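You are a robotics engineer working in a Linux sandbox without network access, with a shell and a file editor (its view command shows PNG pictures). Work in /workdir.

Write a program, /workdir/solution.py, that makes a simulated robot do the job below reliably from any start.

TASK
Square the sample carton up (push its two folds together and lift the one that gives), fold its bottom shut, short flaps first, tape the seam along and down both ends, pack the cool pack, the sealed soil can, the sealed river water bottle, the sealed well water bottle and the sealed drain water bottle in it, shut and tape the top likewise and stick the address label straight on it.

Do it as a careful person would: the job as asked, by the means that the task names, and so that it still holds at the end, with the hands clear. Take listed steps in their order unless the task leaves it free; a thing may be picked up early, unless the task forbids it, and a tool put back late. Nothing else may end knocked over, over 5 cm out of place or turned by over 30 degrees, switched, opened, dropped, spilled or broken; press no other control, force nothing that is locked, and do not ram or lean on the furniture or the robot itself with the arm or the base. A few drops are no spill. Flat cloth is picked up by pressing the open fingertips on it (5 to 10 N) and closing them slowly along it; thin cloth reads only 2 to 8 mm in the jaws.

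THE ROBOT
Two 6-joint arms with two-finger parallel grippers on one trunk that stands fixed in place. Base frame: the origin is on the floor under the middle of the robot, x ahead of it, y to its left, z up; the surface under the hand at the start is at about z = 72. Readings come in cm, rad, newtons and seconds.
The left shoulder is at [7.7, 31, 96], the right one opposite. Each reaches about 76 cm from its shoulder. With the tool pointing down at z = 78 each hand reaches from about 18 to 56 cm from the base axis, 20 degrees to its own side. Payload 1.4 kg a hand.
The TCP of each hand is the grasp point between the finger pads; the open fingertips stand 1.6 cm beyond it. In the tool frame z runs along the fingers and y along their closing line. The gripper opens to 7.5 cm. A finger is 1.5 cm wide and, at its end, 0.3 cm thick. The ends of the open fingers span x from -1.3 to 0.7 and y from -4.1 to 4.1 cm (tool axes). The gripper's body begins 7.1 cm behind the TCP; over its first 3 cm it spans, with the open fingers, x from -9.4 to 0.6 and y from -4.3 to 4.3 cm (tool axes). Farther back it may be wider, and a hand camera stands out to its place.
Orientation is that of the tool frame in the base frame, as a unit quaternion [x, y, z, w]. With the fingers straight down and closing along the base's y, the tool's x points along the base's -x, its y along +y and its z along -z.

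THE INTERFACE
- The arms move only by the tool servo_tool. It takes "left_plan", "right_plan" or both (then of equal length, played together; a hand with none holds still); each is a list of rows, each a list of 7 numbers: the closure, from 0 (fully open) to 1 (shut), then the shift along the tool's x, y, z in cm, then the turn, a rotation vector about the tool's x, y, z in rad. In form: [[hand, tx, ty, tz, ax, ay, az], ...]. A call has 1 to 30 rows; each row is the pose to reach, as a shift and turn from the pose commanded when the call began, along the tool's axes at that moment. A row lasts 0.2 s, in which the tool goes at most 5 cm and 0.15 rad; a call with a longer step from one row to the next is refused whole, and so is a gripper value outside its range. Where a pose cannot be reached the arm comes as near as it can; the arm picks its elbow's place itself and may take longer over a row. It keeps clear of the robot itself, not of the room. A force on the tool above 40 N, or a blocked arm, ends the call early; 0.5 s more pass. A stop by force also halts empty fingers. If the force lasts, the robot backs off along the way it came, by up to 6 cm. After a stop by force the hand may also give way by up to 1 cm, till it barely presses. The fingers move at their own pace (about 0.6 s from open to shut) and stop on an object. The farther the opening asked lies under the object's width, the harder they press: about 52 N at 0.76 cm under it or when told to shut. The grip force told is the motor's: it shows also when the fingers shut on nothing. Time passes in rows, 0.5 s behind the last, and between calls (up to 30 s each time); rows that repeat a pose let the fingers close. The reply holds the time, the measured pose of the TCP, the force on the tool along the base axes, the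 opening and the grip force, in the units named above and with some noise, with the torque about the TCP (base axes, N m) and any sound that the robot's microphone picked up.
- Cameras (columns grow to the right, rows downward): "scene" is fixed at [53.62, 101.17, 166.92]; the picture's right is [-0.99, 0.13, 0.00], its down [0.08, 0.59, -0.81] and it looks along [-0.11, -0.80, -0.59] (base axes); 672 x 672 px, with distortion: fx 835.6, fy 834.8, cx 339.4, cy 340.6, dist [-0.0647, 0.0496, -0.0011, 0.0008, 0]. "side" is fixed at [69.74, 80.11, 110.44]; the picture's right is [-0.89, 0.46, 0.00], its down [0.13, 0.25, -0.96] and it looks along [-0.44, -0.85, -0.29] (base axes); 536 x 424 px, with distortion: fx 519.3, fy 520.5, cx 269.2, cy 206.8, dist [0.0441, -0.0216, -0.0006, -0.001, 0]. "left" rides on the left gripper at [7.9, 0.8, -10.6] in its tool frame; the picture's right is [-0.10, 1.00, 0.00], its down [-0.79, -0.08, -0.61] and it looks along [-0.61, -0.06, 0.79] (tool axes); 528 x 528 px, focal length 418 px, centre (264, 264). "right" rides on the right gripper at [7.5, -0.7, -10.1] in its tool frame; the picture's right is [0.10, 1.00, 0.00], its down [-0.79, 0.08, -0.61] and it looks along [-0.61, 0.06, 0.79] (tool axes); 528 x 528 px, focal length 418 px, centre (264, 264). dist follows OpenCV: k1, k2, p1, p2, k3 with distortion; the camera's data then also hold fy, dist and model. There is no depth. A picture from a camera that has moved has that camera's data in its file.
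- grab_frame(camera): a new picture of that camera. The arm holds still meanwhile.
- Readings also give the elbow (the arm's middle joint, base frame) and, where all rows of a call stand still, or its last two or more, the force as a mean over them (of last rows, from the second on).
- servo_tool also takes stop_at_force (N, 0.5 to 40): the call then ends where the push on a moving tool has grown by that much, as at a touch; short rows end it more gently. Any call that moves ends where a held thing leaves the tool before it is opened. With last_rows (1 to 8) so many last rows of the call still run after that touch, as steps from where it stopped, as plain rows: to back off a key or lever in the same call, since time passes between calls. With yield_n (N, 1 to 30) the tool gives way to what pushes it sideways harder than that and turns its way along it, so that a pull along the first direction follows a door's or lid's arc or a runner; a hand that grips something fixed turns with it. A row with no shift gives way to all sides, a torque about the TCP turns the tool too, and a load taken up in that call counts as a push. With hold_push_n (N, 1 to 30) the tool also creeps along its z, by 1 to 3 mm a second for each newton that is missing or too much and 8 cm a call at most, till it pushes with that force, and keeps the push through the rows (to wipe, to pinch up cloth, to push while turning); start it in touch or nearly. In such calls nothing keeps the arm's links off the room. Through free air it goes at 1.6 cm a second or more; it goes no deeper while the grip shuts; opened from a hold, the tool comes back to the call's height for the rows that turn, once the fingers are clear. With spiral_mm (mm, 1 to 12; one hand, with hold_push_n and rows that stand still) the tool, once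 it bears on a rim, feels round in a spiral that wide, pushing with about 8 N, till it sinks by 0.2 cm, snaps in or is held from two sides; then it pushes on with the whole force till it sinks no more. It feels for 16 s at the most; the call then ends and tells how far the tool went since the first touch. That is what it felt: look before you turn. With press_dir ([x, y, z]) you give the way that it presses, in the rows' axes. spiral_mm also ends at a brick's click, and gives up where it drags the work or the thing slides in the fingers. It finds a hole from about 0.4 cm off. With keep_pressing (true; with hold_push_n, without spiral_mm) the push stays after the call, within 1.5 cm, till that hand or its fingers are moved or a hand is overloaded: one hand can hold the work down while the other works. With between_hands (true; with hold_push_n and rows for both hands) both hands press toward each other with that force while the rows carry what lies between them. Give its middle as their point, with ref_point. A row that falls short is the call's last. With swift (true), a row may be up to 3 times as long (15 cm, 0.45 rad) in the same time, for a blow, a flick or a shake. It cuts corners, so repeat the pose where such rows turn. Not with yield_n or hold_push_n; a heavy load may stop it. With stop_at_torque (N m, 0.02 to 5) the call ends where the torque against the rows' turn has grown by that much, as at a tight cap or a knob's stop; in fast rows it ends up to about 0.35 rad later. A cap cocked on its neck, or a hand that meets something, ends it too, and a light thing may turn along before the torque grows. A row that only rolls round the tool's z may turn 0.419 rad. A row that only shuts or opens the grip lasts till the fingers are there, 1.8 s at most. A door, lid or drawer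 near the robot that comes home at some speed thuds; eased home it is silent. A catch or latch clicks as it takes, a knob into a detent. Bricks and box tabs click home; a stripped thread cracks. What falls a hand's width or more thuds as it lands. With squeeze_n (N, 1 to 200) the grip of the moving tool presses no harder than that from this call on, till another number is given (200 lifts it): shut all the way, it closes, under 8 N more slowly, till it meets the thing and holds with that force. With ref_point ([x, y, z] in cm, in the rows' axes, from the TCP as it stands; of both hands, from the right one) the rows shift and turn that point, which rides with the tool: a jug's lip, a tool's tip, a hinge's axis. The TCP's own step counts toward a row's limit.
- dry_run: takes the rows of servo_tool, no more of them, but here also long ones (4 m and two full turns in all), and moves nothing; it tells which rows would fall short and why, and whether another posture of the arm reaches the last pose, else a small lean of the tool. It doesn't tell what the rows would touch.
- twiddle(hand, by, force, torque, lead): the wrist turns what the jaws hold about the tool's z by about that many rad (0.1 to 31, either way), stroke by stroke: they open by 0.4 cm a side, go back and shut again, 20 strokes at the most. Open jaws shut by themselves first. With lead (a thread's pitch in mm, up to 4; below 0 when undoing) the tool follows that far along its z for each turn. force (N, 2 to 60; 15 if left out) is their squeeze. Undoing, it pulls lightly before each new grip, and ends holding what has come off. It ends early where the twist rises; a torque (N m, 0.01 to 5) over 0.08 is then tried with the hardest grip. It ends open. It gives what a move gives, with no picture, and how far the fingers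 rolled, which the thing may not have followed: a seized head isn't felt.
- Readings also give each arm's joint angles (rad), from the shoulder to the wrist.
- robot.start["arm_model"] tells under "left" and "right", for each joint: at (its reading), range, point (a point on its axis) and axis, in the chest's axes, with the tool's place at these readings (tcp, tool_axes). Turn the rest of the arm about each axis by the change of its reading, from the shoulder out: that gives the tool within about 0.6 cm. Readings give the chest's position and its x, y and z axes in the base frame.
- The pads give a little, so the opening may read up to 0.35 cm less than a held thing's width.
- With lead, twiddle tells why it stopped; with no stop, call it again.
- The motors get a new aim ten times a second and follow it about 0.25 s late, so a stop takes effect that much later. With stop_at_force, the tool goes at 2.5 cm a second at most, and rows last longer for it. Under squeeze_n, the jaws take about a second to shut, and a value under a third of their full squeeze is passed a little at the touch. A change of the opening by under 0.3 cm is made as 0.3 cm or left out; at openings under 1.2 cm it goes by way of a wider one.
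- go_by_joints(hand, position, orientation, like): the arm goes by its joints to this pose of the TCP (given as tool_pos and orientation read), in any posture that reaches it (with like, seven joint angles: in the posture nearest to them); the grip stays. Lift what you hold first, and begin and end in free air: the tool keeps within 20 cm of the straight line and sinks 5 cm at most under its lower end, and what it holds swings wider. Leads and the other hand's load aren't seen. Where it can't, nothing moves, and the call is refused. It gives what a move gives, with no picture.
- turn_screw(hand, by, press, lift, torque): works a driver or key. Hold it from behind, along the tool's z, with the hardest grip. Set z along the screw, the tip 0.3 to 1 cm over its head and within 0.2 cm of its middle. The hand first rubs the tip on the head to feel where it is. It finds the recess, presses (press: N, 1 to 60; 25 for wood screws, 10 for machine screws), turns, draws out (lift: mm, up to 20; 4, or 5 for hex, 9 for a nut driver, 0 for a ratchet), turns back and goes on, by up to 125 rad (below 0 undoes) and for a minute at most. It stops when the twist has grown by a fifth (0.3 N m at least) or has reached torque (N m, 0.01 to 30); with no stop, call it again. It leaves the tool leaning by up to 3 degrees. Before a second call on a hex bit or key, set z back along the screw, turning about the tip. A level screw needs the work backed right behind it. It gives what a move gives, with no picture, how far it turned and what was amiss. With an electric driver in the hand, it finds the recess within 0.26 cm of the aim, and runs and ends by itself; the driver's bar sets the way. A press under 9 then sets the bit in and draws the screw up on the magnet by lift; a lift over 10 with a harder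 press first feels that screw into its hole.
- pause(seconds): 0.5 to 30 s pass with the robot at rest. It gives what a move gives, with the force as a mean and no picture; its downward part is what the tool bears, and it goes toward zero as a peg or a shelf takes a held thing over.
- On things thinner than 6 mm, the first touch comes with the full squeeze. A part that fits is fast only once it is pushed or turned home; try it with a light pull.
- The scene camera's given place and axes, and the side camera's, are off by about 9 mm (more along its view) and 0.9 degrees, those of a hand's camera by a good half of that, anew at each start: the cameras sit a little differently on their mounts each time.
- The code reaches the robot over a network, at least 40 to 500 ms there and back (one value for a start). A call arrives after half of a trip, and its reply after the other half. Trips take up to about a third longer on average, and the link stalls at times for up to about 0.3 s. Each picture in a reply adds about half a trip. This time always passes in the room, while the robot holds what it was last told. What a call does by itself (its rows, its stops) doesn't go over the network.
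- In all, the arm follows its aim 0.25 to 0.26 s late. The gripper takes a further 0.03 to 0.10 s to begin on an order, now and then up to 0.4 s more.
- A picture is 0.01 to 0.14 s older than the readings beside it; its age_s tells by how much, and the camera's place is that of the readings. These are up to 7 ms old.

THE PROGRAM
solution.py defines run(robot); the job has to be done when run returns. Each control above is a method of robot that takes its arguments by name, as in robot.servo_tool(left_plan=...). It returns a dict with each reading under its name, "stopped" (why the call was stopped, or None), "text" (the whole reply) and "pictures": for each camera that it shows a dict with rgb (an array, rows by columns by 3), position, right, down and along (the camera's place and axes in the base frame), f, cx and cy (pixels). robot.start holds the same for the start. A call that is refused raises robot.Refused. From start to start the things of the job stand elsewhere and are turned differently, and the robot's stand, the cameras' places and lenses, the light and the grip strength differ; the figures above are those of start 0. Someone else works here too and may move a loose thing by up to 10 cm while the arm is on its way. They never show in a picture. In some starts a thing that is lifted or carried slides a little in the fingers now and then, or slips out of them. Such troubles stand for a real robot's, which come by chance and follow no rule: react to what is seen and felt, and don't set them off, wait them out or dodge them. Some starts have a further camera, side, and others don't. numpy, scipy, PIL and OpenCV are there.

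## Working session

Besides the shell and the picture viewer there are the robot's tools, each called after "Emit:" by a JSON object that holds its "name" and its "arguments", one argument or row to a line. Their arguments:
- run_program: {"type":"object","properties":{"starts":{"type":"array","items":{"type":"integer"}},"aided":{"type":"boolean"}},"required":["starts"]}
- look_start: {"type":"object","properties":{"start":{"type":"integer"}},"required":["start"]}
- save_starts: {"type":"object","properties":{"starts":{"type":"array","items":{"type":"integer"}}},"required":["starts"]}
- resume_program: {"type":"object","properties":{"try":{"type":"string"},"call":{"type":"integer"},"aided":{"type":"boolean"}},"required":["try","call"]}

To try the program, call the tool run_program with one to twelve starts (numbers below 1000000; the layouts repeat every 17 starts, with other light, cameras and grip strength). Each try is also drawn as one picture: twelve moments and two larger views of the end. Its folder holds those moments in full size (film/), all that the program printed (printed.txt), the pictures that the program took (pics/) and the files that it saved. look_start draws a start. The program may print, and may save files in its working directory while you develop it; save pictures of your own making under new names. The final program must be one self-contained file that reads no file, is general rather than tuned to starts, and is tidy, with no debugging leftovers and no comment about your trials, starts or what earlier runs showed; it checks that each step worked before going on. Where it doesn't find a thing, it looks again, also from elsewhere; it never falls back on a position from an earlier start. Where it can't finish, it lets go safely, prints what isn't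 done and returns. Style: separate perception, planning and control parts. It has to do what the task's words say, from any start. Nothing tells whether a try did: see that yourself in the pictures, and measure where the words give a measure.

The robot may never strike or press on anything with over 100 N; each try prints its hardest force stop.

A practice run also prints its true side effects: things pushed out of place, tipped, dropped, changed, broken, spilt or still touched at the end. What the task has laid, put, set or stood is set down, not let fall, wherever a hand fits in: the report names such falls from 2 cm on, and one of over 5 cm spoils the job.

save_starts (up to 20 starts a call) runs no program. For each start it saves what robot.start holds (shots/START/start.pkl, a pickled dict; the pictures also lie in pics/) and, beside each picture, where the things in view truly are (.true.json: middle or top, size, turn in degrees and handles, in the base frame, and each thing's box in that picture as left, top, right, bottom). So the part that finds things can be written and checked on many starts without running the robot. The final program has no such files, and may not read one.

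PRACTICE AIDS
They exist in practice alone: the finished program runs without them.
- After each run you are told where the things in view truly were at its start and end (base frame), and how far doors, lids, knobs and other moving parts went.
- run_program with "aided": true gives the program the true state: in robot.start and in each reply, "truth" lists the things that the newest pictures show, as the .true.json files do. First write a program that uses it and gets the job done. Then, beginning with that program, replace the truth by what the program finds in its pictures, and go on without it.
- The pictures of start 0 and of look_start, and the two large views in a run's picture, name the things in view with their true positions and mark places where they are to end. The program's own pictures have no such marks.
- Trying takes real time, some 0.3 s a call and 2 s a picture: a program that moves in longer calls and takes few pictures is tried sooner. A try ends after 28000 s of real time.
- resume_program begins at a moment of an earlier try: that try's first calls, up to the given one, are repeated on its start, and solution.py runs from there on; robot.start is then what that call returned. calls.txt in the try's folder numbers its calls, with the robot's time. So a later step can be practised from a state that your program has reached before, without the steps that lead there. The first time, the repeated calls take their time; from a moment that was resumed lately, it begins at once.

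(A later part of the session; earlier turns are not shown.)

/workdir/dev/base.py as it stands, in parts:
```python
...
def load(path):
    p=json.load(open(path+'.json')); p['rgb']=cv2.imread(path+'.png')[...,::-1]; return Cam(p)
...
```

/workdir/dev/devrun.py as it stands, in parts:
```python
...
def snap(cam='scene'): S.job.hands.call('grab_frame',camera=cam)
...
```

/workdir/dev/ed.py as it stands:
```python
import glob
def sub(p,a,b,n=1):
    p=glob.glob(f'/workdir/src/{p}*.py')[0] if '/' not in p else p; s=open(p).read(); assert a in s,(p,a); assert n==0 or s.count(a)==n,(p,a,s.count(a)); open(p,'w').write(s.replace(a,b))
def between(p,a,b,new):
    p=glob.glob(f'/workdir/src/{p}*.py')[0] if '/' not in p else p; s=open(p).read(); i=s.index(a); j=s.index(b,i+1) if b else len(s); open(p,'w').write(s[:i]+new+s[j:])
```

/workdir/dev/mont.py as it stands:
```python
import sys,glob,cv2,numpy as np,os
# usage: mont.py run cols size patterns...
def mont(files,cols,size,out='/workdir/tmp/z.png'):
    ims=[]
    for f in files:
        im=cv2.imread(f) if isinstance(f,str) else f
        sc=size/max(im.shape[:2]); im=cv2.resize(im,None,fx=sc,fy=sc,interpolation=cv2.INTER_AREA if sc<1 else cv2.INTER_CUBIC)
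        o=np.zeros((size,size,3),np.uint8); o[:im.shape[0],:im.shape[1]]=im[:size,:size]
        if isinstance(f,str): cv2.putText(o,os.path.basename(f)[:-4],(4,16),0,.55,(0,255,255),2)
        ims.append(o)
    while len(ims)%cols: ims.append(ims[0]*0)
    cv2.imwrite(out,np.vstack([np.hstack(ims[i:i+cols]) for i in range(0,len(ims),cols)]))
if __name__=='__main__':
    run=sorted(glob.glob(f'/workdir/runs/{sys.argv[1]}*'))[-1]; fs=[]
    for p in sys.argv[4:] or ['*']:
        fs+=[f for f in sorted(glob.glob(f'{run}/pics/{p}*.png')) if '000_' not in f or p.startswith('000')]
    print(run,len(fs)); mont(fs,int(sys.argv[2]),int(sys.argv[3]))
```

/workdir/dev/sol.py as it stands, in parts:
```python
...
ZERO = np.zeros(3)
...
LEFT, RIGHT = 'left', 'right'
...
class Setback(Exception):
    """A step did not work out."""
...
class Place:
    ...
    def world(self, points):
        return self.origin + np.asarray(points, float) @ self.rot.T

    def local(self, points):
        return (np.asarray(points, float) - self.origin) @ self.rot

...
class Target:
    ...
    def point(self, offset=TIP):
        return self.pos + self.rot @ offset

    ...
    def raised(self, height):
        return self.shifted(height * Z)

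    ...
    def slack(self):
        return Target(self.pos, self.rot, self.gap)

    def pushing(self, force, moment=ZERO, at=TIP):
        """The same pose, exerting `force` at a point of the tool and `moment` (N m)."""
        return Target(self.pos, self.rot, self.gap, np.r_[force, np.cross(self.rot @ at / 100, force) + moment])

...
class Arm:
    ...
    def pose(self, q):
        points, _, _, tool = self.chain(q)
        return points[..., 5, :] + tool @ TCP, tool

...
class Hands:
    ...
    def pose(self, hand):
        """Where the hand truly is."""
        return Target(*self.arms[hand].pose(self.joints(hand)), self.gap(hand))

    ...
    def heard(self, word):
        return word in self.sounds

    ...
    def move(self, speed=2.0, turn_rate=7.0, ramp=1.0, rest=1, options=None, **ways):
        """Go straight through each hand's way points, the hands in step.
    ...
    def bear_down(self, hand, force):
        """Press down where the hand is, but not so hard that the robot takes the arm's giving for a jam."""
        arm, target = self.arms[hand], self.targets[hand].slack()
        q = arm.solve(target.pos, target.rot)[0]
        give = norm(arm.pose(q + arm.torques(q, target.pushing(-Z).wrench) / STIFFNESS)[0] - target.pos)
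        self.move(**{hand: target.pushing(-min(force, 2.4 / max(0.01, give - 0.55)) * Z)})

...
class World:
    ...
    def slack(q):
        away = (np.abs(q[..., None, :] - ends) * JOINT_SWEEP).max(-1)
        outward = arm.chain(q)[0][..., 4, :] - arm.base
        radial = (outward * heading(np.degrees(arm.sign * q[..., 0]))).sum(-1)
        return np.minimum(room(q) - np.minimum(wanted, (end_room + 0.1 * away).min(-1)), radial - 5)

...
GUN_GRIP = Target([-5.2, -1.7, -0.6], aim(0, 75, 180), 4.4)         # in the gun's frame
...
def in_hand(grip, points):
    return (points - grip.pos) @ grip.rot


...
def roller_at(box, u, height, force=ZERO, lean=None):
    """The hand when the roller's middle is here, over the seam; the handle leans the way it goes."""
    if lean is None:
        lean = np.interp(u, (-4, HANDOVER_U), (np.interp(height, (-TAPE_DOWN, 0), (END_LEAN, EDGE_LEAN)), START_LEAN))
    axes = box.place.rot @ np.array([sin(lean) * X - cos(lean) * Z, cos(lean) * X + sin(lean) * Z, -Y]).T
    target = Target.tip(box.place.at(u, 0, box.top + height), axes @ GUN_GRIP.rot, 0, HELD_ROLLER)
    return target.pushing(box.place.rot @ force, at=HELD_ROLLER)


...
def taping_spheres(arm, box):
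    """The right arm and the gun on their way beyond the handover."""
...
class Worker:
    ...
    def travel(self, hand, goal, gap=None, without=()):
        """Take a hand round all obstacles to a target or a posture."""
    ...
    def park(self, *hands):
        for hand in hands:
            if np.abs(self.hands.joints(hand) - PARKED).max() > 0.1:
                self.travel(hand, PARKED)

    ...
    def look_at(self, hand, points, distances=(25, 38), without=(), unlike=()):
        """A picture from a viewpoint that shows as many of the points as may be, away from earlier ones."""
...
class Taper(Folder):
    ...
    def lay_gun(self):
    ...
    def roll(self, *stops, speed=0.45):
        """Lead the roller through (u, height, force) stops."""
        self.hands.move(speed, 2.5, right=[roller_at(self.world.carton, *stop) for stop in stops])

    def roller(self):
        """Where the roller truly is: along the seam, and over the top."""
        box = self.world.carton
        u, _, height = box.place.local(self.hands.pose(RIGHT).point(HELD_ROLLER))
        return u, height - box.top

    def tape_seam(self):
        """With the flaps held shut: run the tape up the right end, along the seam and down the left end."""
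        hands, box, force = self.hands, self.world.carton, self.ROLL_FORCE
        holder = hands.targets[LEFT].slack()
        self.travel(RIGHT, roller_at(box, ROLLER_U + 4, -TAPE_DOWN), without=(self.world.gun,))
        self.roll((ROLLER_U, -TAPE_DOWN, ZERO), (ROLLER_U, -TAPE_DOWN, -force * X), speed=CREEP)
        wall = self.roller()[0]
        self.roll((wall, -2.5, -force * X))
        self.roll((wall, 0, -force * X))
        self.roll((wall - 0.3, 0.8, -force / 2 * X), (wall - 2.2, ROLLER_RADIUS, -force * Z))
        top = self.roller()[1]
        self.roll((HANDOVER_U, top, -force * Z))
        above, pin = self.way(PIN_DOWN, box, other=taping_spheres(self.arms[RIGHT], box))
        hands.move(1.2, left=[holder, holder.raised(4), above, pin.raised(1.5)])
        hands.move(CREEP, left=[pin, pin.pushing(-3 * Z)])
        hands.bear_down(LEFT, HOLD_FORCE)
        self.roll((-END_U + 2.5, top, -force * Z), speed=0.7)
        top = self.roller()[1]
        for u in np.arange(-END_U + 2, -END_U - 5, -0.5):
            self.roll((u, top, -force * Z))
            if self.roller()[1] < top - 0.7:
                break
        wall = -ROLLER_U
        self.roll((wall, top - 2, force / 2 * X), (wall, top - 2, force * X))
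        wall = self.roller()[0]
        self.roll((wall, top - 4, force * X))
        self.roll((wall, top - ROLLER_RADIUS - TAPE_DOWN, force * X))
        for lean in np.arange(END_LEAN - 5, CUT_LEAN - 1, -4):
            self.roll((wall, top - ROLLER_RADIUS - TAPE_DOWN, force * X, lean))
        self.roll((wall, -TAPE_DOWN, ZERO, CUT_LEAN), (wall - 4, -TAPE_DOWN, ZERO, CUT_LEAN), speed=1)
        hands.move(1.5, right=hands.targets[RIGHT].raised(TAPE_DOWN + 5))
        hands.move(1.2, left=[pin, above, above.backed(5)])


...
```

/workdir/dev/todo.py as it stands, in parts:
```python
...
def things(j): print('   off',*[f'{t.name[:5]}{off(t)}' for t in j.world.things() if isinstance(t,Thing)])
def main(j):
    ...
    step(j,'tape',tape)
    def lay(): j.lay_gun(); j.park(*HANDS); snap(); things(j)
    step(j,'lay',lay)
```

```bash
cd /workdir/dev; python3 - <<'EOF'
from ed import *
between('n_',"        self.roll((wall, -2.5, -force * X))","        top = self.roller()[1]\n        self.roll((HANDOVER_U","""        self.roll((wall, -2.5, -force * X))
        self.roll((wall, -1.2, -force * X))
        self.roll((wall, -0.4, -force / 2 * X), (wall - 0.5, 1.0, -1.5 * X), (wall - 1.8, ROLLER_RADIUS, -force * Z))
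""")
sub('n_',"np.arange(END_LEAN - 5, CUT_LEAN - 1, -4)","np.arange(END_LEAN - 4, CUT_LEAN - 1, -4)")
EOF
./build
```

```text
(no output)
```

Emit:
{"name": "resume_program", "arguments": {
  "try": "088_start0",
  "call": 247,
  "aided": true
}}

```text
start 0: the program ran to its end; ended at 696 s after 30 calls; force stops 0; side effects: pk carton back bottom is still touched; pk gun is still touched; picture: runs/090_start0/film.png
truly, at the start (base frame, cm): sample carton middle [33.1, -17.5, 72.2], turned -135.0 degrees; cool pack middle [42.3, 8.6, 73.2], turned 6.0 degrees; sample carton inside top [29.9, -14.4, 80.3], turned -135.0 degrees; sealed soil can middle [56.1, 17.0, 73.6], turned 168.0 degrees; sealed river water bottle middle [47.8, 19.6, 75.8], turned -160.0 degrees; sealed well water bottle middle [51.8, 4.6, 75.8], turned -162.0 degrees; sealed drain water bottle middle [63.6, 8.0, 75.8], turned 31.0 degrees; address label middle [61.7, -6.6, 79.5], turned -135.0 degrees; sample carton left top flap middle [41.8, -21.2, 72.8], turned to 0.0 degrees (shut 90.0, open 0.0); sample carton front top flap middle [39.5, -24.0, 72.2], turned to 0.0 degrees (shut 90.0, open 0.0); sample carton left wall middle [35.6, -15.1, 72.8], turned to 2.0 degrees (shut 90.0, open 0.0); sample carton back top flap middle [28.2, -35.3, 73.1], turned to 0.0 degrees (shut 90.0, open 0.0); sample carton left bottom flap middle [29.4, -8.9, 72.8], turned to 0.0 degrees (shut 90.0, open 0.0); sample carton back wall middle [21.8, -28.8, 73.1], turned to 178.0 degrees (shut 90.0, open 0.0); sample carton front bottom flap middle [26.6, -11.1, 72.2], turned to 0.0 degrees (shut 90.0, open 0.0); sample carton back bottom flap middle [15.3, -22.4, 73.1],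 turned to 0.0 degrees (shut 90.0, open 0.0)
truly, at the end (base frame, cm): sample carton middle [35.7, -16.6, 85.1], turned -56.0 degrees; cool pack middle [64.6, -33.7, 73.2], turned 41.0 degrees; sealed soil can middle [56.1, 17.0, 73.6], turned 168.0 degrees; sealed river water bottle middle [47.8, 19.6, 75.8], turned -160.0 degrees; sealed well water bottle middle [48.0, 13.6, 75.8], turned -166.0 degrees; sealed drain water bottle middle [63.6, 8.0, 75.8], turned 31.0 degrees; address label middle [61.7, -6.6, 79.5], turned -135.0 degrees; sample carton left bottom flap middle [38.3, -5.8, 89.8], turned to 90.0 degrees (shut 90.0, open 0.0); red tape gun middle [30.6, 5.8, 102.3], turned -53.0 degrees; sample carton back bottom flap middle [46.0, -9.9, 90.2], turned to 90.3 degrees (shut 90.0, open 0.0); sample carton left wall middle [36.1, -2.4, 85.1], turned to 89.6 degrees (shut 90.0, open 0.0); sample carton back wall middle [49.4, -7.6, 85.1], turned to 90.4 degrees (shut 90.0, open 0.0); sample carton front bottom flap middle [39.1, -14.3, 90.2], turned to 90.2 degrees (shut 90.0, open 0.0); sample carton left top flap middle [36.0, -2.3, 76.4], turned to -1.0 degrees (shut 90.0, open 0.0); sample carton back top flap middle [49.3, -7.7, 76.0], turned to 0.4 degrees (shut 90.0, open 0.0); label feeder middle [63.6, -8.4, 75.7], turned -135.0 degrees
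truly, parts that move: sample carton left top flap turns from 90 (shut) to 0 (open) degrees: 0 at the start, -1.2 to 0 on the way, -1 at the end; sample carton front top flap turns from 90 (shut) to 0 (open) degrees: 0 at the start, 0 to 0 on the way, 0 at the end; sample carton left wall turns from 90 (shut) to 0 (open) degrees: 2 at the start, 2 to 89.6 on the way, 89.6 at the end; sample carton back top flap turns from 90 (shut) to 0 (open) degrees: 0 at the start, 0 to 1.2 on the way, 0.4 at the end; sample carton left bottom flap turns from 90 (shut) to 0 (open) degrees: 0 at the start, 0 to 90 on the way, 90 at the end; sample carton back wall turns from 90 (shut) to 0 (open) degrees: 178 at the start, 90.4 to 178 on the way, 90.4 at the end; sample carton front bottom flap turns from 90 (shut) to 0 (open) degrees: 0 at the start, 0 to 90.3 on the way, 90.2 at the end; sample carton back bottom flap turns from 90 (shut) to 0 (open) degrees: 0 at the start, 0 to 90.3 on the way, 90.3 at the end
ABORT   File "/workdir/dev/devrun.py", line 21, in send
    try: _send(s,rows,opt)
         ~~~~~^^^^^^^^^^^^
  File "/workdir/dev/sol.py", line 799, in send
    raise Stopped(trouble)
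sol.Stopped: right hand out of reach, approached as far as the arm can
```

```bash
cd /workdir; dev/lq 090_start0 40 260; ls runs/090_start0/pics runs/090_start0/film
```

```text
resume (np.float64(0.02696293752542446), '/workdir/runs/088_start0/state/247.pkl', 247)
#248 tape_seam:2685 R 45,-42,104 e0.3,0.1,-0.4 a1 g2.2 | roller 19.8,-11.7,-3.9 
   T [35.0, -16.2, 85.1] yaw -59 tilt 90 | Bb=90 Bw=90 Fb=90 Lb=90 Lw=90
#249 tape_seam:2685 R 52,-26,104 e0.2,0.4,-0.3 a1 g2.2 | roller 16.7,0.4,-5.5 
#250 tape_seam:2685 R 52,-26,104 e0.2,-0.1,-0.4 a1 g2.2 | roller 17.1,-0.0,-5.6 
#251 roll:2673 R 50,-23,104 e-0.2,0.3,-0.0 a1 g2.2 F-3,5,0 | roller 12.5,-0.1,-5.2  heard: rip
#252 roll:2673 R 49,-22,107 e-0.0,-0.1,-0.3 a1 g2.2 F-3,5,0 | roller 12.4,-0.2,-2.8  heard: rip
#253 roll:2673 R 49,-22,108 e-0.1,-0.1,-0.3 a1 g2.2 F-3,5,0 | roller 12.4,-0.2,-1.5  heard: rip
#254 roll:2673 R 48,-21,111 e-0.2,0.1,-0.3 a1 g2.2 F0,0,-6 | roller 10.1,-0.4,0.9  heard: rip
#255 roll:2673 R 45,-15,110 e0.1,-0.6,-0.0 a2 g2.2 F0,0,-6 | roller 4.6,-0.4,0.9  heard: rip, rip, rip
#257 tape_seam:2695 L 43,-3,90 e0.0,-0.0,0.5 a1 g0.0 F0,0,-3 
#258 bear_down:727 L 43,-3,90 e0.1,-0.1,0.6 a1 g0.0 F0,0,-16 
#259 roll:2673 R 36,2,103 e0.4,-1.0,1.1 a5 g2.2 F0,0,-6 | roller -0.4,-0.2,0.7  heard: rip, rip
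#260 roll:2673 R 30,12,98 e0.0,-0.3,0.1 a0 g2.2 F0,0,-6 | roller -9.2,-0.2,0.9  heard: rip, rip, rip
#261 roll:2673 R 30,13,98 e0.1,-0.3,0.1 a0 g2.2 F0,0,-6 | roller -9.6,-0.2,0.9 
#262 roll:2673 R 30,13,98 e0.2,-0.5,0.1 a0 g2.2 F0,0,-6 | roller -9.9,-0.1,0.9 
#263 roll:2673 R 29,14,98 e0.2,-0.4,0.2 a1 g2.2 F0,0,-6 | roller -10.5,-0.0,0.9  heard: rip
#264 roll:2673 R 29,14,98 e0.1,-0.4,0.3 a1 g2.2 F0,0,-6 | roller -11.0,-0.1,0.9 
#265 roll:2673 R 29,14,98 e0.2,-0.4,0.3 a1 g2.2 F0,0,-6 | roller -11.5,-0.0,1.0 
#266 roll:2673 R 29,15,98 e-0.2,0.3,-0.3 a7 g2.2 F0,0,-6 | roller -13.7,0.4,-1.5 
#267 roll:2673 R 29,15,98 e-0.1,0.1,0.2 a2 g2.2 F3,-5,0 | roller -13.5,0.1,-1.4  heard: rip
#268 roll:2673 R 29,14,99 e-0.1,-0.3,0.1 a1 g2.2 F3,-5,0 | roller -13.1,-0.2,-2.7  heard: rip
   T [35.6, -16.6, 85.1] yaw -57 tilt 90 |
#269 roll:2673 R 30,12,99 e-0.1,-0.1,0.3 a2 g2.2 F3,-5,0 | roller -13.1,0.0,-4.9  heard: rip
#270 roll:2673 R 31,11,100 e0.0,-0.2,0.3 a1 g2.2 F3,-5,0 | roller -13.1,0.0,-5.1 
#271 roll:2673 R 31,10,100 e-0.2,-0.3,-0.2 a2 g2.2 F3,-5,0 | roller -13.0,-0.3,-5.5 
#272 roll:2673 R 32,9,101 e-0.0,-0.2,-0.0 a1 g2.2 F3,-5,0 | roller -12.9,-0.2,-5.3 
#273 roll:2673 R 32,8,102 e-0.2,-0.2,-0.0 a2 g2.2 F3,-5,0 | roller -12.9,-0.1,-5.3  heard: snap
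#274 roll:2673 R 33,7,102 e-0.2,-0.1,0.2 a2 g2.2 F3,-5,0 | roller -13.0,-0.2,-5.2 
#275 roll:2673 R 31,11,103 e-0.0,-0.5,0.3 a0 g2.2 | roller -17.1,-0.1,-4.9 
#276 tape_seam:2711 R 31,11,113 e0.1,-0.3,-7.5 a1 g2.2 | roller -17.0,-0.2,-2.4 STOP right hand out of reach, approached as far as the arm can right hand out of reach, approached as far as the arm can: row 3 (row 3: the arm would meet the other arm; sho
ABORT   File "/workdir/dev/devrun.py", line 21, in send
    try: _send(s,rows,opt)
         ~~~~~^^^^^^^^^^^^
  File "/workdir/dev/sol.py", line 799, in send
    raise Stopped(trouble)
sol.Stopped: right hand out of reach, approached as far as the arm can

== checkpoint 277 end t=696
runs/090_start0/film:
00_558s.png
01_588s.png
02_588s.png
03_613s.png
04_613s.png
05_649s.png
06_649s.png
07_684s.png
08_684s.png
09_696s.png
10_696s.png
11_696s.png

runs/090_start0/pics:
300_scene.json
300_scene.png
332_scene.json
332_scene.png
```

```bash
cd /workdir/dev; python3 - <<'EOF'
from ed import *
between('n_',"        self.roll((wall, -TAPE_DOWN, ZERO, CUT_LEAN)",None,"""        self.roll((wall, -TAPE_DOWN, ZERO, CUT_LEAN), (wall - 3, -TAPE_DOWN, ZERO, CUT_LEAN), speed=1)
        hands.move(1.2, left=[pin, above, above.raised(5)])
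        self.park(LEFT)
        hands.move(1.5, right=hands.targets[RIGHT].raised(TAPE_DOWN + 5))
""")
sub('n_',"""        for lean in np.arange(END_LEAN - 4, CUT_LEAN - 1, -4):
            self.roll((wall, top - ROLLER_RADIUS - TAPE_DOWN, force * X, lean))
""","""        hands.sounds = ''
        for lean in np.arange(END_LEAN - 8, CUT_LEAN - 7, -4):
            if not hands.heard('snap'):
                self.roll((wall, top - ROLLER_RADIUS - TAPE_DOWN, force * X, lean))
""")
sub('n_',"top - ROLLER_RADIUS - TAPE_DOWN","-TAPE_DOWN",2)
sub('./todo.py',"def lay(): j.lay_gun(); j.park(*HANDS); snap(); things(j)","""def lay():
        j.lay_gun(); j.park(*HANDS); snap(); things(j); b=w.carton
        for u in (-12,12): j.look_at(LEFT if u<0 else RIGHT,[b.place.at(u,0,b.top-5),b.place.at(u,0,b.top),b.place.at(u/2,0,b.top)],(20,28),(b,)); j.park(*HANDS)""")
EOF
./build
```

```text
(no output)
```

Emit:
{"name": "resume_program", "arguments": {
  "try": "088_start0",
  "call": 247,
  "aided": true
}}

```text
start 0: the program ran to its end; ended at 709 s after 29 calls; force stops 0; side effects: pk carton on the floor; pk carton is still touched; picture: runs/091_start0/film.png
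truly, at the start (base frame, cm): sample carton middle [33.1, -17.5, 72.2], turned -135.0 degrees; cool pack middle [42.3, 8.6, 73.2], turned 6.0 degrees; sample carton inside top [29.9, -14.4, 80.3], turned -135.0 degrees; sealed soil can middle [56.1, 17.0, 73.6], turned 168.0 degrees; sealed river water bottle middle [47.8, 19.6, 75.8], turned -160.0 degrees; sealed well water bottle middle [51.8, 4.6, 75.8], turned -162.0 degrees; sealed drain water bottle middle [63.6, 8.0, 75.8], turned 31.0 degrees; address label middle [61.7, -6.6, 79.5], turned -135.0 degrees; sample carton left top flap middle [41.8, -21.2, 72.8], turned to 0.0 degrees (shut 90.0, open 0.0); sample carton front top flap middle [39.5, -24.0, 72.2], turned to 0.0 degrees (shut 90.0, open 0.0); sample carton left wall middle [35.6, -15.1, 72.8], turned to 2.0 degrees (shut 90.0, open 0.0); sample carton back top flap middle [28.2, -35.3, 73.1], turned to 0.0 degrees (shut 90.0, open 0.0); sample carton left bottom flap middle [29.4, -8.9, 72.8], turned to 0.0 degrees (shut 90.0, open 0.0); sample carton back wall middle [21.8, -28.8, 73.1], turned to 178.0 degrees (shut 90.0, open 0.0); sample carton front bottom flap middle [26.6, -11.1, 72.2], turned to 0.0 degrees (shut 90.0, open 0.0); sample carton back bottom flap middle [15.3, -22.4, 73.1], turned to 0.0 degrees (shut 90.0, open 0.0)
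truly, at the end (base frame, cm): cool pack middle [64.6, -33.7, 73.2], turned 41.0 degrees; sealed soil can middle [56.1, 17.0, 73.6], turned 168.0 degrees; sealed river water bottle middle [47.8, 19.6, 75.8], turned -160.0 degrees; sealed well water bottle middle [48.0, 13.6, 75.8], turned -166.0 degrees; sealed drain water bottle middle [63.6, 8.0, 75.8], turned 31.0 degrees; address label middle [61.7, -6.6, 79.5], turned -135.0 degrees
truly, parts that move: sample carton left top flap turns from 90 (shut) to 0 (open) degrees: 0 at the start, -1.1 to 0 on the way, -1.1 at the end; sample carton front top flap turns from 90 (shut) to 0 (open) degrees: 0 at the start, 0 to 0 on the way, 0 at the end; sample carton left wall turns from 90 (shut) to 0 (open) degrees: 2 at the start, 2 to 89.7 on the way, 89.7 at the end; sample carton back top flap turns from 90 (shut) to 0 (open) degrees: 0 at the start, -1.3 to 1.2 on the way, 1.2 at the end; sample carton left bottom flap turns from 90 (shut) to 0 (open) degrees: 0 at the start, 0 to 90 on the way, 87.5 at the end; sample carton back wall turns from 90 (shut) to 0 (open) degrees: 178 at the start, 87.8 to 178 on the way, 90 at the end; sample carton front bottom flap turns from 90 (shut) to 0 (open) degrees: 0 at the start, 0 to 90.3 on the way, 52.5 at the end; sample carton back bottom flap turns from 90 (shut) to 0 (open) degrees: 0 at the start, 0 to 90.3 on the way, 53.9 at the end
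ABORT   File "/workdir/dev/devrun.py", line 21, in send
    try: _send(s,rows,opt)
         ~~~~~^^^^^^^^^^^^
  File "/workdir/dev/sol.py", line 799, in send
    raise Stopped(trouble)
sol.Stopped: stopped in row 21 (right hand): the held thing left the tool; the commanded pose is now the measured one
```

```bash
cd /workdir; dev/lq 091_start0 22 200; rm -f tmp/z.png; python3 dev/mont.py 091_start0 4 420; ls runs/091_start0/film
```

```text
#262 roll:2673 R 30,12,99 e1.0,-3.1,-0.2 a11 g2.2 F3,-5,0 | roller -8.0,-2.5,-3.0  heard: thud
   T [21.3, 13.3, 5.2] yaw -146 tilt 26 |
#263 roll:2673 R 33,7,97 e1.2,-3.9,-0.5 a13 g2.2 F3,-5,0 | roller -2.0,-3.2,-5.1 
#264 roll:2673 R 33,7,99 e1.2,-4.0,-0.5 a13 g2.2 F3,-5,0 | roller -1.8,-3.3,-2.7 
#265 roll:2673 R 34,5,101 e1.3,-4.2,-0.6 a13 g2.2 F3,-5,0 | roller -1.3,-3.2,-3.2 
#266 roll:2673 R 34,4,101 e1.4,-4.2,-0.6 a13 g2.2 F3,-5,0 | roller -1.1,-3.1,-3.4 
#267 roll:2673 R 35,3,102 e1.2,-4.4,-0.8 a14 g2.2 F3,-5,0 | roller -0.7,-3.4,-3.7 
#268 roll:2673 R 36,2,103 e1.4,-4.3,-0.8 a13 g2.2 F3,-5,0 | roller -0.7,-3.1,-4.0 
#269 roll:2673 R 36,1,103 e1.3,-4.4,-0.9 a13 g2.2 F3,-5,0 | roller -0.6,-3.0,-4.3 
#270 roll:2673 R 34,5,103 e-0.0,-0.1,0.5 a1 g2.2 | roller -11.1,0.1,-4.8 
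#273 tape_seam:2715 R 34,5,113 e0.1,-0.4,0.3 a1 g2.2 | roller -10.8,0.0,5.1 
   off leafl[-1.  -0.2 -1. ] addre[-0.7 -0.4 -0.4] tape [-33.5 -53.2  31.6] cool [-0.6 -0.3 -1. ] soil [-0.4 -0.5  0. ] river[-0.3 -0.4  0. ] well [ 8.  -5.6  0. ] drain[-0.6 -0.5  0. ]
== checkpoint 274 tape t=703
#275 lay_gun:2664 R 44,-50,104 e7.1,21.5,15.1 a44 g0.0 | roller 18.0,2.5,9.9 STOP stopped in row 21 (right hand): the held thing left the tool; the commanded pose is now th heard: thud, thud
ABORT   File "/workdir/dev/devrun.py", line 21, in send
    try: _send(s,rows,opt)
         ~~~~~^^^^^^^^^^^^
  File "/workdir/dev/sol.py", line 799, in send
    raise Stopped(trouble)
sol.Stopped: stopped in row 21 (right hand): the held thing left the tool; the commanded pose is now the measured one

== checkpoint 276 end t=709
/workdir/runs/091_start0 3
00_612s.png
01_613s.png
02_613s.png
03_649s.png
04_649s.png
05_683s.png
06_683s.png
07_704s.png
08_704s.png
09_709s.png
10_709s.png
11_709s.png
```

View /workdir/runs/091_start0/film.png

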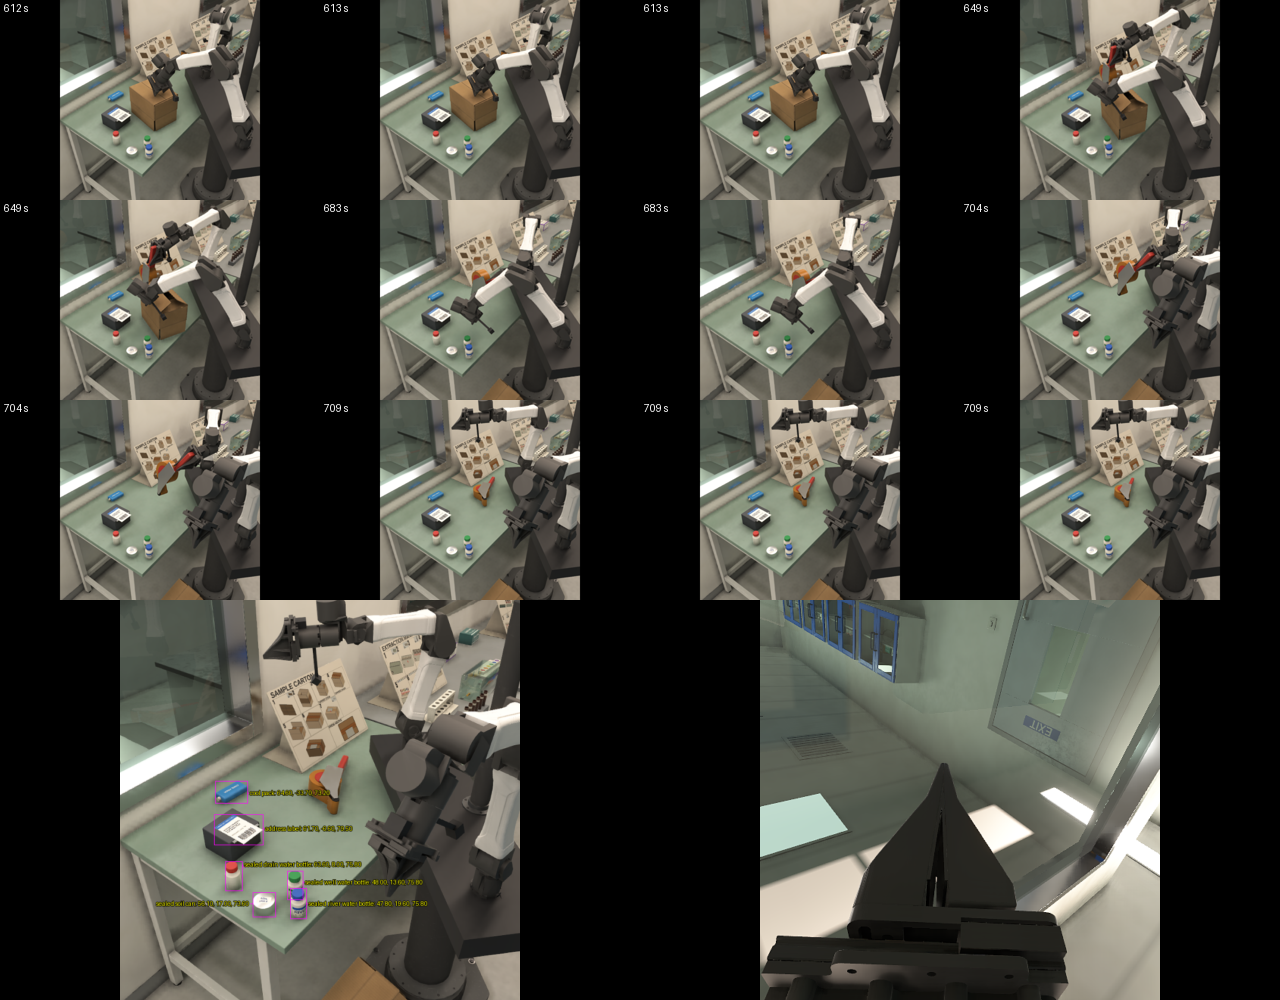

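```bash
cd /workdir; head -32 runs/091_start0/log.txt | cut -c1-190; diff runs/090_start0/sol_copy.py runs/091_start0/sol_copy.py | head -30
```

```text
resume (np.float64(0.02696293752542446), '/workdir/runs/088_start0/state/247.pkl', 247)
#248 tape_seam:2685 R 45,-42,104 e0.4,0.0,-0.3 a1 g2.2 | roller 20.0,-11.6,-3.8 
   T [35.0, -16.2, 85.1] yaw -59 tilt 90 | Bb=90 Bw=90 Fb=90 Lb=90 Lw=90 Rb=90
#249 tape_seam:2685 R 52,-26,104 e0.1,0.4,-0.5 a1 g2.2 | roller 16.5,0.1,-5.7 
#250 tape_seam:2685 R 52,-26,104 e0.2,-0.3,-0.4 a1 g2.2 | roller 17.3,-0.1,-5.6 
#251 roll:2673 R 50,-23,104 e-0.1,0.2,0.2 a1 g2.2 F-3,5,0 | roller 12.4,0.1,-5.0  heard: rip
#252 roll:2673 R 49,-22,107 e0.0,-0.2,-0.3 a1 g2.2 F-3,5,0 | roller 12.3,-0.1,-2.8  heard: rip
#253 roll:2673 R 49,-22,108 e-0.0,-0.2,-0.2 a1 g2.2 F-3,5,0 | roller 12.3,-0.1,-1.4  heard: rip
#254 roll:2673 R 48,-21,111 e-0.2,-1.5,-2.3 a6 g2.2 F0,0,-6 | roller 12.1,-2.6,-0.9 
#255 roll:2673 R 45,-15,109 e1.2,-5.2,-2.5 a14 g2.2 F0,0,-6 | roller 11.4,-3.7,-2.7 
#256 tape_seam:2694 L 43,-3,92 e0.5,0.2,0.2 a1 g0.0  heard: snap
   T [29.7, -7.2, 85.1] yaw -70 tilt 90 | Bb=56 Fb=52 Lb=88 Rb=88 Rw=90
#257 tape_seam:2695 L 43,-3,90 e-0.1,0.6,-1.6 a3 g0.0 F0,0,-3 
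   T [27.3, -8.1, 85.1] yaw -70 tilt 90 | Bb=52
#258 bear_down:727 L 43,-3,90 e-1.8,3.6,-8.5 a16 g0.0 F0,0,-16 
   T [26.7, -8.4, 85.1] yaw -69 tilt 90 |
#259 roll:2673 R 36,2,102 e0.5,-1.8,-1.6 a4 g2.2 F0,0,-6 | roller -1.6,-1.6,-4.7 
   T [22.1, -0.1, 85.3] yaw -59 tilt 88 | Bb=56
#260 roll:2673 R 30,12,98 e-0.2,0.1,-0.4 a8 g2.2 F0,0,-6 | roller -10.8,0.3,-3.4 
   T [18.8, 14.4, 81.5] yaw -83 tilt 79 | Bb=58 Bw=88 Rw=92
#261 roll:2673 R 31,10,99 e-0.2,0.9,-1.4 a7 g2.2 F0,0,-6 | roller -12.1,0.8,-6.5 
   T [18.4, 16.2, 79.5] yaw -87 tilt 74 | Bb=54 Bw=90 Rw=90
#262 roll:2673 R 30,12,99 e1.0,-3.1,-0.2 a11 g2.2 F3,-5,0 | roller -8.0,-2.5,-3.0  heard: thud
   T [21.3, 13.3, 5.2] yaw -146 tilt 26 |
#263 roll:2673 R 33,7,97 e1.2,-3.9,-0.5 a13 g2.2 F3,-5,0 | roller -2.0,-3.2,-5.1 
#264 roll:2673 R 33,7,99 e1.2,-4.0,-0.5 a13 g2.2 F3,-5,0 | roller -1.8,-3.3,-2.7 
#265 roll:2673 R 34,5,101 e1.3,-4.2,-0.6 a13 g2.2 F3,-5,0 | roller -1.3,-3.2,-3.2 
#266 roll:2673 R 34,4,101 e1.4,-4.2,-0.6 a13 g2.2 F3,-5,0 | roller -1.1,-3.1,-3.4 
#267 roll:2673 R 35,3,102 e1.2,-4.4,-0.8 a14 g2.2 F3,-5,0 | roller -0.7,-3.4,-3.7 
#268 roll:2673 R 36,2,103 e1.4,-4.3,-0.8 a13 g2.2 F3,-5,0 | roller -0.7,-3.1,-4.0 
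#269 roll:2673 R 36,1,103 e1.3,-4.4,-0.9 a13 g2.2 F3,-5,0 | roller -0.6,-3.0,-4.3 
#270 roll:2673 R 34,5,103 e-0.0,-0.1,0.5 a1 g2.2 | roller -11.1,0.1,-4.8 
2707,2710c2707,2714
<         self.roll((wall, top - ROLLER_RADIUS - TAPE_DOWN, force * X))
<         for lean in np.arange(END_LEAN - 4, CUT_LEAN - 1, -4):
<             self.roll((wall, top - ROLLER_RADIUS - TAPE_DOWN, force * X, lean))
<         self.roll((wall, -TAPE_DOWN, ZERO, CUT_LEAN), (wall - 4, -TAPE_DOWN, ZERO, CUT_LEAN), speed=1)
---
>         self.roll((wall, -TAPE_DOWN, force * X))
>         hands.sounds = ''
>         for lean in np.arange(END_LEAN - 8, CUT_LEAN - 7, -4):
>             if not hands.heard('snap'):
>                 self.roll((wall, -TAPE_DOWN, force * X, lean))
>         self.roll((wall, -TAPE_DOWN, ZERO, CUT_LEAN), (wall - 3, -TAPE_DOWN, ZERO, CUT_LEAN), speed=1)
>         hands.move(1.2, left=[pin, above, above.raised(5)])
>         self.park(LEFT)
2712d2715
<         hands.move(1.2, left=[pin, above, above.backed(5)])
```

```bash
cd /workdir; cat > tmp/g1.py <<'EOF'
import sys,pickle; sys.path.insert(0,'/workdir/dev')
from sol import *
np.set_printoptions(precision=1,suppress=True,linewidth=200)
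for p in sys.argv[1:]:
    d,T,last=pickle.load(open('/workdir/runs/'+p+'.pkl','rb')); h=d['hands']; P=h.pose(RIGHT); g=T['tape gun']
    print(p,'tape gun' in last,{k:v for k,v in g.items() if k not in('box','name')},'in hand',(np.array(g['centre'])-P.pos)@P.rot,'exp',in_hand(GUN_GRIP,ZERO))
EOF
python3 tmp/g1.py 088_start0/state/247 088_start0/state/262 090_start0/state/277 091_start0/state/274; grep -n "held thing" runs/0[5-9]*/log.txt | cut -c1-200
```

```text
088_start0/state/247 True {'centre': [1.4, -53.7, 87.0], 'size': [30.7, 12.5, 5.8], 'yaw': -12.0, 'tilt': 1, 'foot_top_z': [83.8, 90.2], 'handles': [[-8.1, -53.4, 87.1]]} in hand [ 5.5 -1.6  1.5] exp [ 5.2 -1.7  0.8]
088_start0/state/262 True {'centre': [32.5, 1.7, 103.7], 'size': [30.7, 12.5, 5.8], 'yaw': -57.0, 'tilt': 92, 'foot_top_z': [89.8, 117.6], 'handles': [[27.8, 9.1, 107.5]]} in hand [ 5.1 -1.7  0.2] exp [ 5.2 -1.7  0.8]
090_start0/state/277 True {'centre': [30.6, 5.8, 102.3], 'size': [30.7, 12.5, 5.8], 'yaw': -53.0, 'tilt': 93, 'foot_top_z': [86.0, 118.5], 'handles': [[26.6, 11.4, 108.8]]} in hand [ 5.2 -1.3  0.3] exp [ 5.2 -1.7  0.8]
091_start0/state/274 True {'centre': [34.3, 0.2, 109.7], 'size': [30.7, 12.5, 5.8], 'yaw': -45.0, 'tilt': 98, 'foot_top_z': [93.3, 126.0], 'handles': [[29.7, 5.3, 116.2]]} in hand [ 5.3 -1.2  0.9] exp [ 5.2 -1.7  0.8]
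runs/075_start0/log.txt:19:#64 set_item:2286 R 65,-29,85 e-17.2,35.9,1.3 a29 g0.0 STOP stopped in row 4 (right hand): the held thing left the tool; the commanded pose is now the
runs/075_start0/log.txt:25:sol.Stopped: stopped in row 4 (right hand): the held thing left the tool; the commanded pose is now the measured one
runs/091_start0/log.txt:38:#275 lay_gun:2664 R 44,-50,104 e7.1,21.5,15.1 a44 g0.0 | roller 18.0,2.5,9.9 STOP stopped in row 21 (right hand): the held thing left the tool; the commanded pose is now th 
runs/091_start0/log.txt:44:sol.Stopped: stopped in row 21 (right hand): the held thing left the tool; the commanded pose is now the measured one
```

```bash
cd /workdir/dev; python3 - <<'EOF'
from ed import *
between('n_',"    def roll(self",None,'''    def roll(self, *stops, speed=0.45):
        """Lead the roller through (u, height, force) stops. Returns its true u and height."""
        hands, box = self.hands, self.world.carton
        hands.move(speed, 2.5, right=[roller_at(box, *stop) for stop in stops])
        u, v, height = box.place.local(hands.pose(RIGHT).point(HELD_ROLLER))
        if abs(v) > 1.8 or np.hypot(u - stops[-1][0], height - box.top - stops[-1][1]) > 4.5:
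            raise Setback('the roller has left the seam')
        return u, height - box.top

    def roll_up_right_end(self):
        """Start the strip on the right wall and bring it over the edge. Returns the roller's height on the top."""
        force = self.ROLL_FORCE
        wall, _ = self.roll((ROLLER_U, -TAPE_DOWN, ZERO), (ROLLER_U, -TAPE_DOWN, -force * X), speed=CREEP)
        if abs(wall - ROLLER_U) > 2:
            raise Setback('the carton gave way to the roller')
        self.roll((wall, -1.0, -force * X), (wall, -0.2, -force / 2 * X))
        for height in np.arange(0.8, 3.5, 0.5):
            if self.roll((wall, height, -force / 2.5 * X))[0] < wall - 1.5:
                return self.roll((wall - 2.2, height, ZERO), (wall - 2.2, ROLLER_RADIUS, -force * Z))[1]
        raise Setback('the roller did not get over the edge')

    def roll_down_left_end(self, top):
        """Bring the strip over the left edge and down the wall, and tip the gun till its blade cuts."""
        force = self.ROLL_FORCE
        for u in np.arange(-END_U + 1, -END_U - 4, -0.6):
            if self.roll((u, top, -force * Z))[1] < top - 0.7:
                break
        wall, _ = self.roll((-ROLLER_U, -1, force / 2 * X), (-ROLLER_U, -1, force * X))
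        wall, _ = self.roll((wall, -TAPE_DOWN, force * X))
        self.hands.sounds = ''
        for lean in np.arange(END_LEAN - 8, CUT_LEAN - 7, -4):
            self.roll((wall, -TAPE_DOWN, force * X, lean))
            if self.hands.heard('snap'):
                return self.roll((wall, -TAPE_DOWN, ZERO, lean), (wall - 3, -TAPE_DOWN, ZERO, lean), speed=1)
        raise Setback('the tape was not cut')

    def tape_seam(self):
        """With the flaps held shut: run the tape up the right end, along the seam and down the left end."""
        hands, box, press = self.hands, self.world.carton, -self.ROLL_FORCE * Z
        holder = hands.targets[LEFT].slack()
        above, pin = self.way(PIN_DOWN, box, other=taping_spheres(self.arms[RIGHT], box))
        self.travel(RIGHT, roller_at(box, ROLLER_U + 4, -TAPE_DOWN), without=(self.world.gun,))
        top = self.roll_up_right_end()
        self.roll((HANDOVER_U, top, press))
        hands.move(1.2, left=[holder, holder.raised(4), above, pin.raised(1.5)])
        hands.move(CREEP, left=[pin, pin.pushing(-3 * Z)])
        if hands.lag(LEFT)[2] < -1.2:
            raise Setback('the carton is not under the finger')
        hands.bear_down(LEFT, HOLD_FORCE)
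        self.roll((-4, top, press), speed=0.7)
        _, top = self.roll((-END_U + 2, top, press), speed=0.7)
        self.roll_down_left_end(top)
        hands.move(1.2, left=[pin, above, above.raised(5)])
        self.park(LEFT)
        hands.move(1.5, right=hands.targets[RIGHT].raised(TAPE_DOWN + 5))
''')
EOF
./build
```

```text
(no output)
```

Emit:
{"name": "resume_program", "arguments": {
  "try": "088_start0",
  "call": 247,
  "aided": true
}}

```text
start 0: the program ran to its end; ended at 758 s after 45 calls; force stops 0; side effects: none; picture: runs/092_start0/film.png
truly, at the start (base frame, cm): sample carton middle [33.1, -17.5, 72.2], turned -135.0 degrees; cool pack middle [42.3, 8.6, 73.2], turned 6.0 degrees; sample carton inside top [29.9, -14.4, 80.3], turned -135.0 degrees; sealed soil can middle [56.1, 17.0, 73.6], turned 168.0 degrees; sealed river water bottle middle [47.8, 19.6, 75.8], turned -160.0 degrees; sealed well water bottle middle [51.8, 4.6, 75.8], turned -162.0 degrees; sealed drain water bottle middle [63.6, 8.0, 75.8], turned 31.0 degrees; address label middle [61.7, -6.6, 79.5], turned -135.0 degrees; sample carton left top flap middle [41.8, -21.2, 72.8], turned to 0.0 degrees (shut 90.0, open 0.0); sample carton front top flap middle [39.5, -24.0, 72.2], turned to 0.0 degrees (shut 90.0, open 0.0); sample carton left wall middle [35.6, -15.1, 72.8], turned to 2.0 degrees (shut 90.0, open 0.0); sample carton back top flap middle [28.2, -35.3, 73.1], turned to 0.0 degrees (shut 90.0, open 0.0); sample carton left bottom flap middle [29.4, -8.9, 72.8], turned to 0.0 degrees (shut 90.0, open 0.0); sample carton back wall middle [21.8, -28.8, 73.1], turned to 178.0 degrees (shut 90.0, open 0.0); sample carton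 front bottom flap middle [26.6, -11.1, 72.2], turned to 0.0 degrees (shut 90.0, open 0.0); sample carton back bottom flap middle [15.3, -22.4, 73.1], turned to 0.0 degrees (shut 90.0, open 0.0)
truly, at the end (base frame, cm): sample carton middle [36.1, -16.8, 85.1], turned -55.0 degrees; cool pack middle [64.6, -33.7, 73.2], turned 41.0 degrees; sample carton inside top [42.8, -12.1, 89.6], turned -55.0 degrees; sealed soil can middle [56.1, 17.0, 73.6], turned 168.0 degrees; sealed river water bottle middle [47.8, 19.6, 75.8], turned -160.0 degrees; sealed well water bottle middle [48.0, 13.6, 75.8], turned -166.0 degrees; sealed drain water bottle middle [63.6, 8.0, 75.8], turned 31.0 degrees; address label middle [61.7, -6.6, 79.5], turned -135.0 degrees; carton leaflet middle [31.6, -64.1, 85.3], turned -135.0 degrees; sample carton front bottom flap middle [39.5, -14.5, 90.2], turned to 90.2 degrees (shut 90.0, open 0.0)
truly, parts that move: sample carton left top flap turns from 90 (shut) to 0 (open) degrees: 0 at the start, -1.1 to 0 on the way, -1 at the end; sample carton front top flap turns from 90 (shut) to 0 (open) degrees: 0 at the start, 0 to 0 on the way, 0 at the end; sample carton left wall turns from 90 (shut) to 0 (open) degrees: 2 at the start, 2 to 89.6 on the way, 89.6 at the end; sample carton back top flap turns from 90 (shut) to 0 (open) degrees: 0 at the start, 0 to 0.2 on the way, 0.2 at the end; sample carton left bottom flap turns from 90 (shut) to 0 (open) degrees: 0 at the start, 0 to 90 on the way, 90 at the end; sample carton back wall turns from 90 (shut) to 0 (open) degrees: 178 at the start, 90.4 to 178 on the way, 90.4 at the end; sample carton front bottom flap turns from 90 (shut) to 0 (open) degrees: 0 at the start, 0 to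 90.3 on the way, 90.2 at the end; sample carton back bottom flap turns from 90 (shut) to 0 (open) degrees: 0 at the start, 0 to 90.3 on the way, 90.3 at the end
```

```bash
cd /workdir; dev/lq 092_start0 50 150 | cut -c1-150; ls runs/092_start0/pics; rm -f tmp/z.png; python3 dev/mont.py 092_start0 3 520
```

```text
resume (np.float64(0.02696293752542446), '/workdir/runs/088_start0/state/247.pkl', 247)
#248 tape_seam:2712 R 45,-42,104 e0.3,0.0,-0.3 a1 g2.2 | roller 19.9,-11.7,-3.8 
   T [35.0, -16.2, 85.1] yaw -59 tilt 90 | Bb=90 Bw=90 Fb=90 Lb=90 Lw=90 Rb=90
#249 tape_seam:2712 R 52,-26,104 e0.2,0.4,-0.3 a1 g2.2 | roller 16.7,0.3,-5.5 
#250 tape_seam:2712 R 52,-26,104 e0.3,-0.2,-0.3 a0 g2.2 | roller 17.4,0.0,-5.5 
#251 roll:2674 R 50,-23,104 e-0.2,0.3,0.1 a1 g2.2 F-3,5,0 | roller 12.5,0.1,-5.1  heard: rip
#252 roll:2674 R 49,-22,109 e-0.1,0.3,0.2 a1 g2.2 F-1,3,0 | roller 12.1,0.1,0.0  heard: rip
#253 roll:2674 R 49,-22,110 e-0.7,1.1,0.0 a3 g2.2 F-1,2,0 | roller 10.3,0.1,0.8 
#254 roll:2674 R 48,-21,111 e-0.2,0.0,-0.3 a1 g2.2 F0,0,-6 | roller 10.0,-0.3,0.9  heard: rip
#255 roll:2674 R 45,-15,110 e0.1,-0.7,-0.0 a2 g2.2 F0,0,-6 | roller 4.7,-0.4,0.9  heard: rip, rip
#257 tape_seam:2716 L 43,-3,90 e0.0,-0.0,0.4 a1 g0.0 F0,0,-3 
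#258 bear_down:727 L 43,-3,90 e0.1,-0.0,0.6 a1 g0.0 F0,0,-16 
#259 roll:2674 R 36,2,102 e0.3,-0.9,0.6 a4 g2.2 F0,0,-6 | roller 1.5,-0.4,0.6  heard: rip, rip
#260 roll:2674 R 33,7,98 e0.1,-0.7,-0.0 a1 g2.2 F0,0,-6 | roller -3.4,-0.3,0.7  heard: rip
#261 roll:2674 R 30,13,98 e0.2,-0.4,0.1 a0 g2.2 F0,0,-6 | roller -9.5,-0.1,0.9  heard: rip, rip
#262 roll:2674 R 29,14,98 e0.2,-0.5,0.2 a1 g2.2 F0,0,-6 | roller -10.4,-0.2,0.9  heard: rip
#263 roll:2674 R 29,14,98 e0.1,-0.5,0.2 a1 g2.2 F0,0,-6 | roller -11.0,-0.2,0.9 
#264 roll:2674 R 29,15,98 e0.1,-0.5,0.3 a1 g2.2 F0,0,-6 | roller -11.7,-0.2,0.9 
#265 roll:2674 R 28,15,98 e-0.3,-0.0,-1.1 a6 g2.2 F0,0,-6 | roller -13.7,0.1,-2.1 
#266 roll:2674 R 29,15,98 e-0.2,-0.2,0.3 a1 g2.2 F3,-5,0 | roller -13.1,-0.1,-0.9  heard: rip
   T [35.6, -16.6, 85.1] yaw -57 tilt 90 |
#267 roll:2674 R 30,12,99 e-0.2,-0.2,0.3 a1 g2.2 F3,-5,0 | roller -12.8,-0.1,-4.8  heard: rip
   T [36.1, -16.8, 85.1] yaw -55 tilt 90 |
#268 roll:2674 R 32,10,101 e-0.2,-0.1,0.2 a1 g2.2 F3,-5,0 | roller -12.7,0.0,-4.9 
#269 roll:2674 R 32,9,101 e-0.2,-0.2,0.1 a1 g2.2 F3,-5,0 | roller -12.6,-0.0,-5.0 
#270 roll:2674 R 33,8,102 e-0.3,-0.0,0.1 a2 g2.2 F3,-5,0 | roller -12.6,-0.1,-5.0  heard: snap
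#271 roll:2674 R 31,10,102 e-0.1,-0.6,0.3 a1 g2.2 | roller -15.4,-0.2,-4.9 
#274 tape_seam:2725 R 31,10,112 e0.1,-0.4,-0.0 a0 g2.2 | roller -15.3,-0.1,5.0 
   off leafl[-1.  -0.2 -1. ] addre[-0.7 -0.4 -0.4] tape [-30.  -58.3  39.6] cool [-0.6 -0.3 -1. ] soil [-0.4 -0.5  0. ] river[-0.3 -0.4  0. ] well [ 8
== checkpoint 275 tape t=702
#276 lay_gun:2664 R 46,-46,105 e0.2,0.2,-0.2 a0 g2.2 | roller 23.9,-16.4,-2.3 
#277 lay_gun:2664 R -2,-56,86 e0.6,-0.3,-0.0 a1 g2.2 | roller 28.7,-42.6,-4.0 
#278 lay_gun:2664 R -4,-54,86 e0.6,-0.3,-0.2 a1 g2.2 | roller 29.3,-47.5,-2.7 
#279 lay_gun:2664 R -4,-54,86 e0.2,0.1,-0.2 a1 g2.2 | roller 28.9,-48.0,-2.7 
#280 lay_gun:2665 R -4,-54,75 e-0.0,0.2,-0.2 a0 g2.2 | roller 28.6,-48.0,-13.2 
#281 lay_gun:2666 R -4,-54,72 e1.0,-0.1,0.7 a4 g2.2 F0,0,-4 | roller 29.4,-47.5,-13.9 
#282 release_gun:2620 R -4,-54,72 e0.7,-0.8,0.8 a4 g4.4 
   off leafl[-1.  -0.2 -1. ] addre[-0.7 -0.4 -0.4] tape [-2.2  0.1  0.6] cool [-0.6 -0.3 -1. ] soil [-0.4 -0.5  0. ] river[-0.3 -0.4  0. ] well [ 8.  
#287 look_at:2156 L 35,0,101 e-0.4,-0.4,-1.1 a2 g7.5 
   T [36.1, -16.8, 85.1] yaw -55 tilt 90 | Rw=90
== checkpoint 292 lay t=758
== checkpoint 292 end t=758
301_scene.json
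301_scene.png
331_scene.json
331_scene.png
342_scene.json
342_scene.png
344_left.json
344_left.png
347_right.json
347_right.png
/workdir/runs/092_start0 5
```

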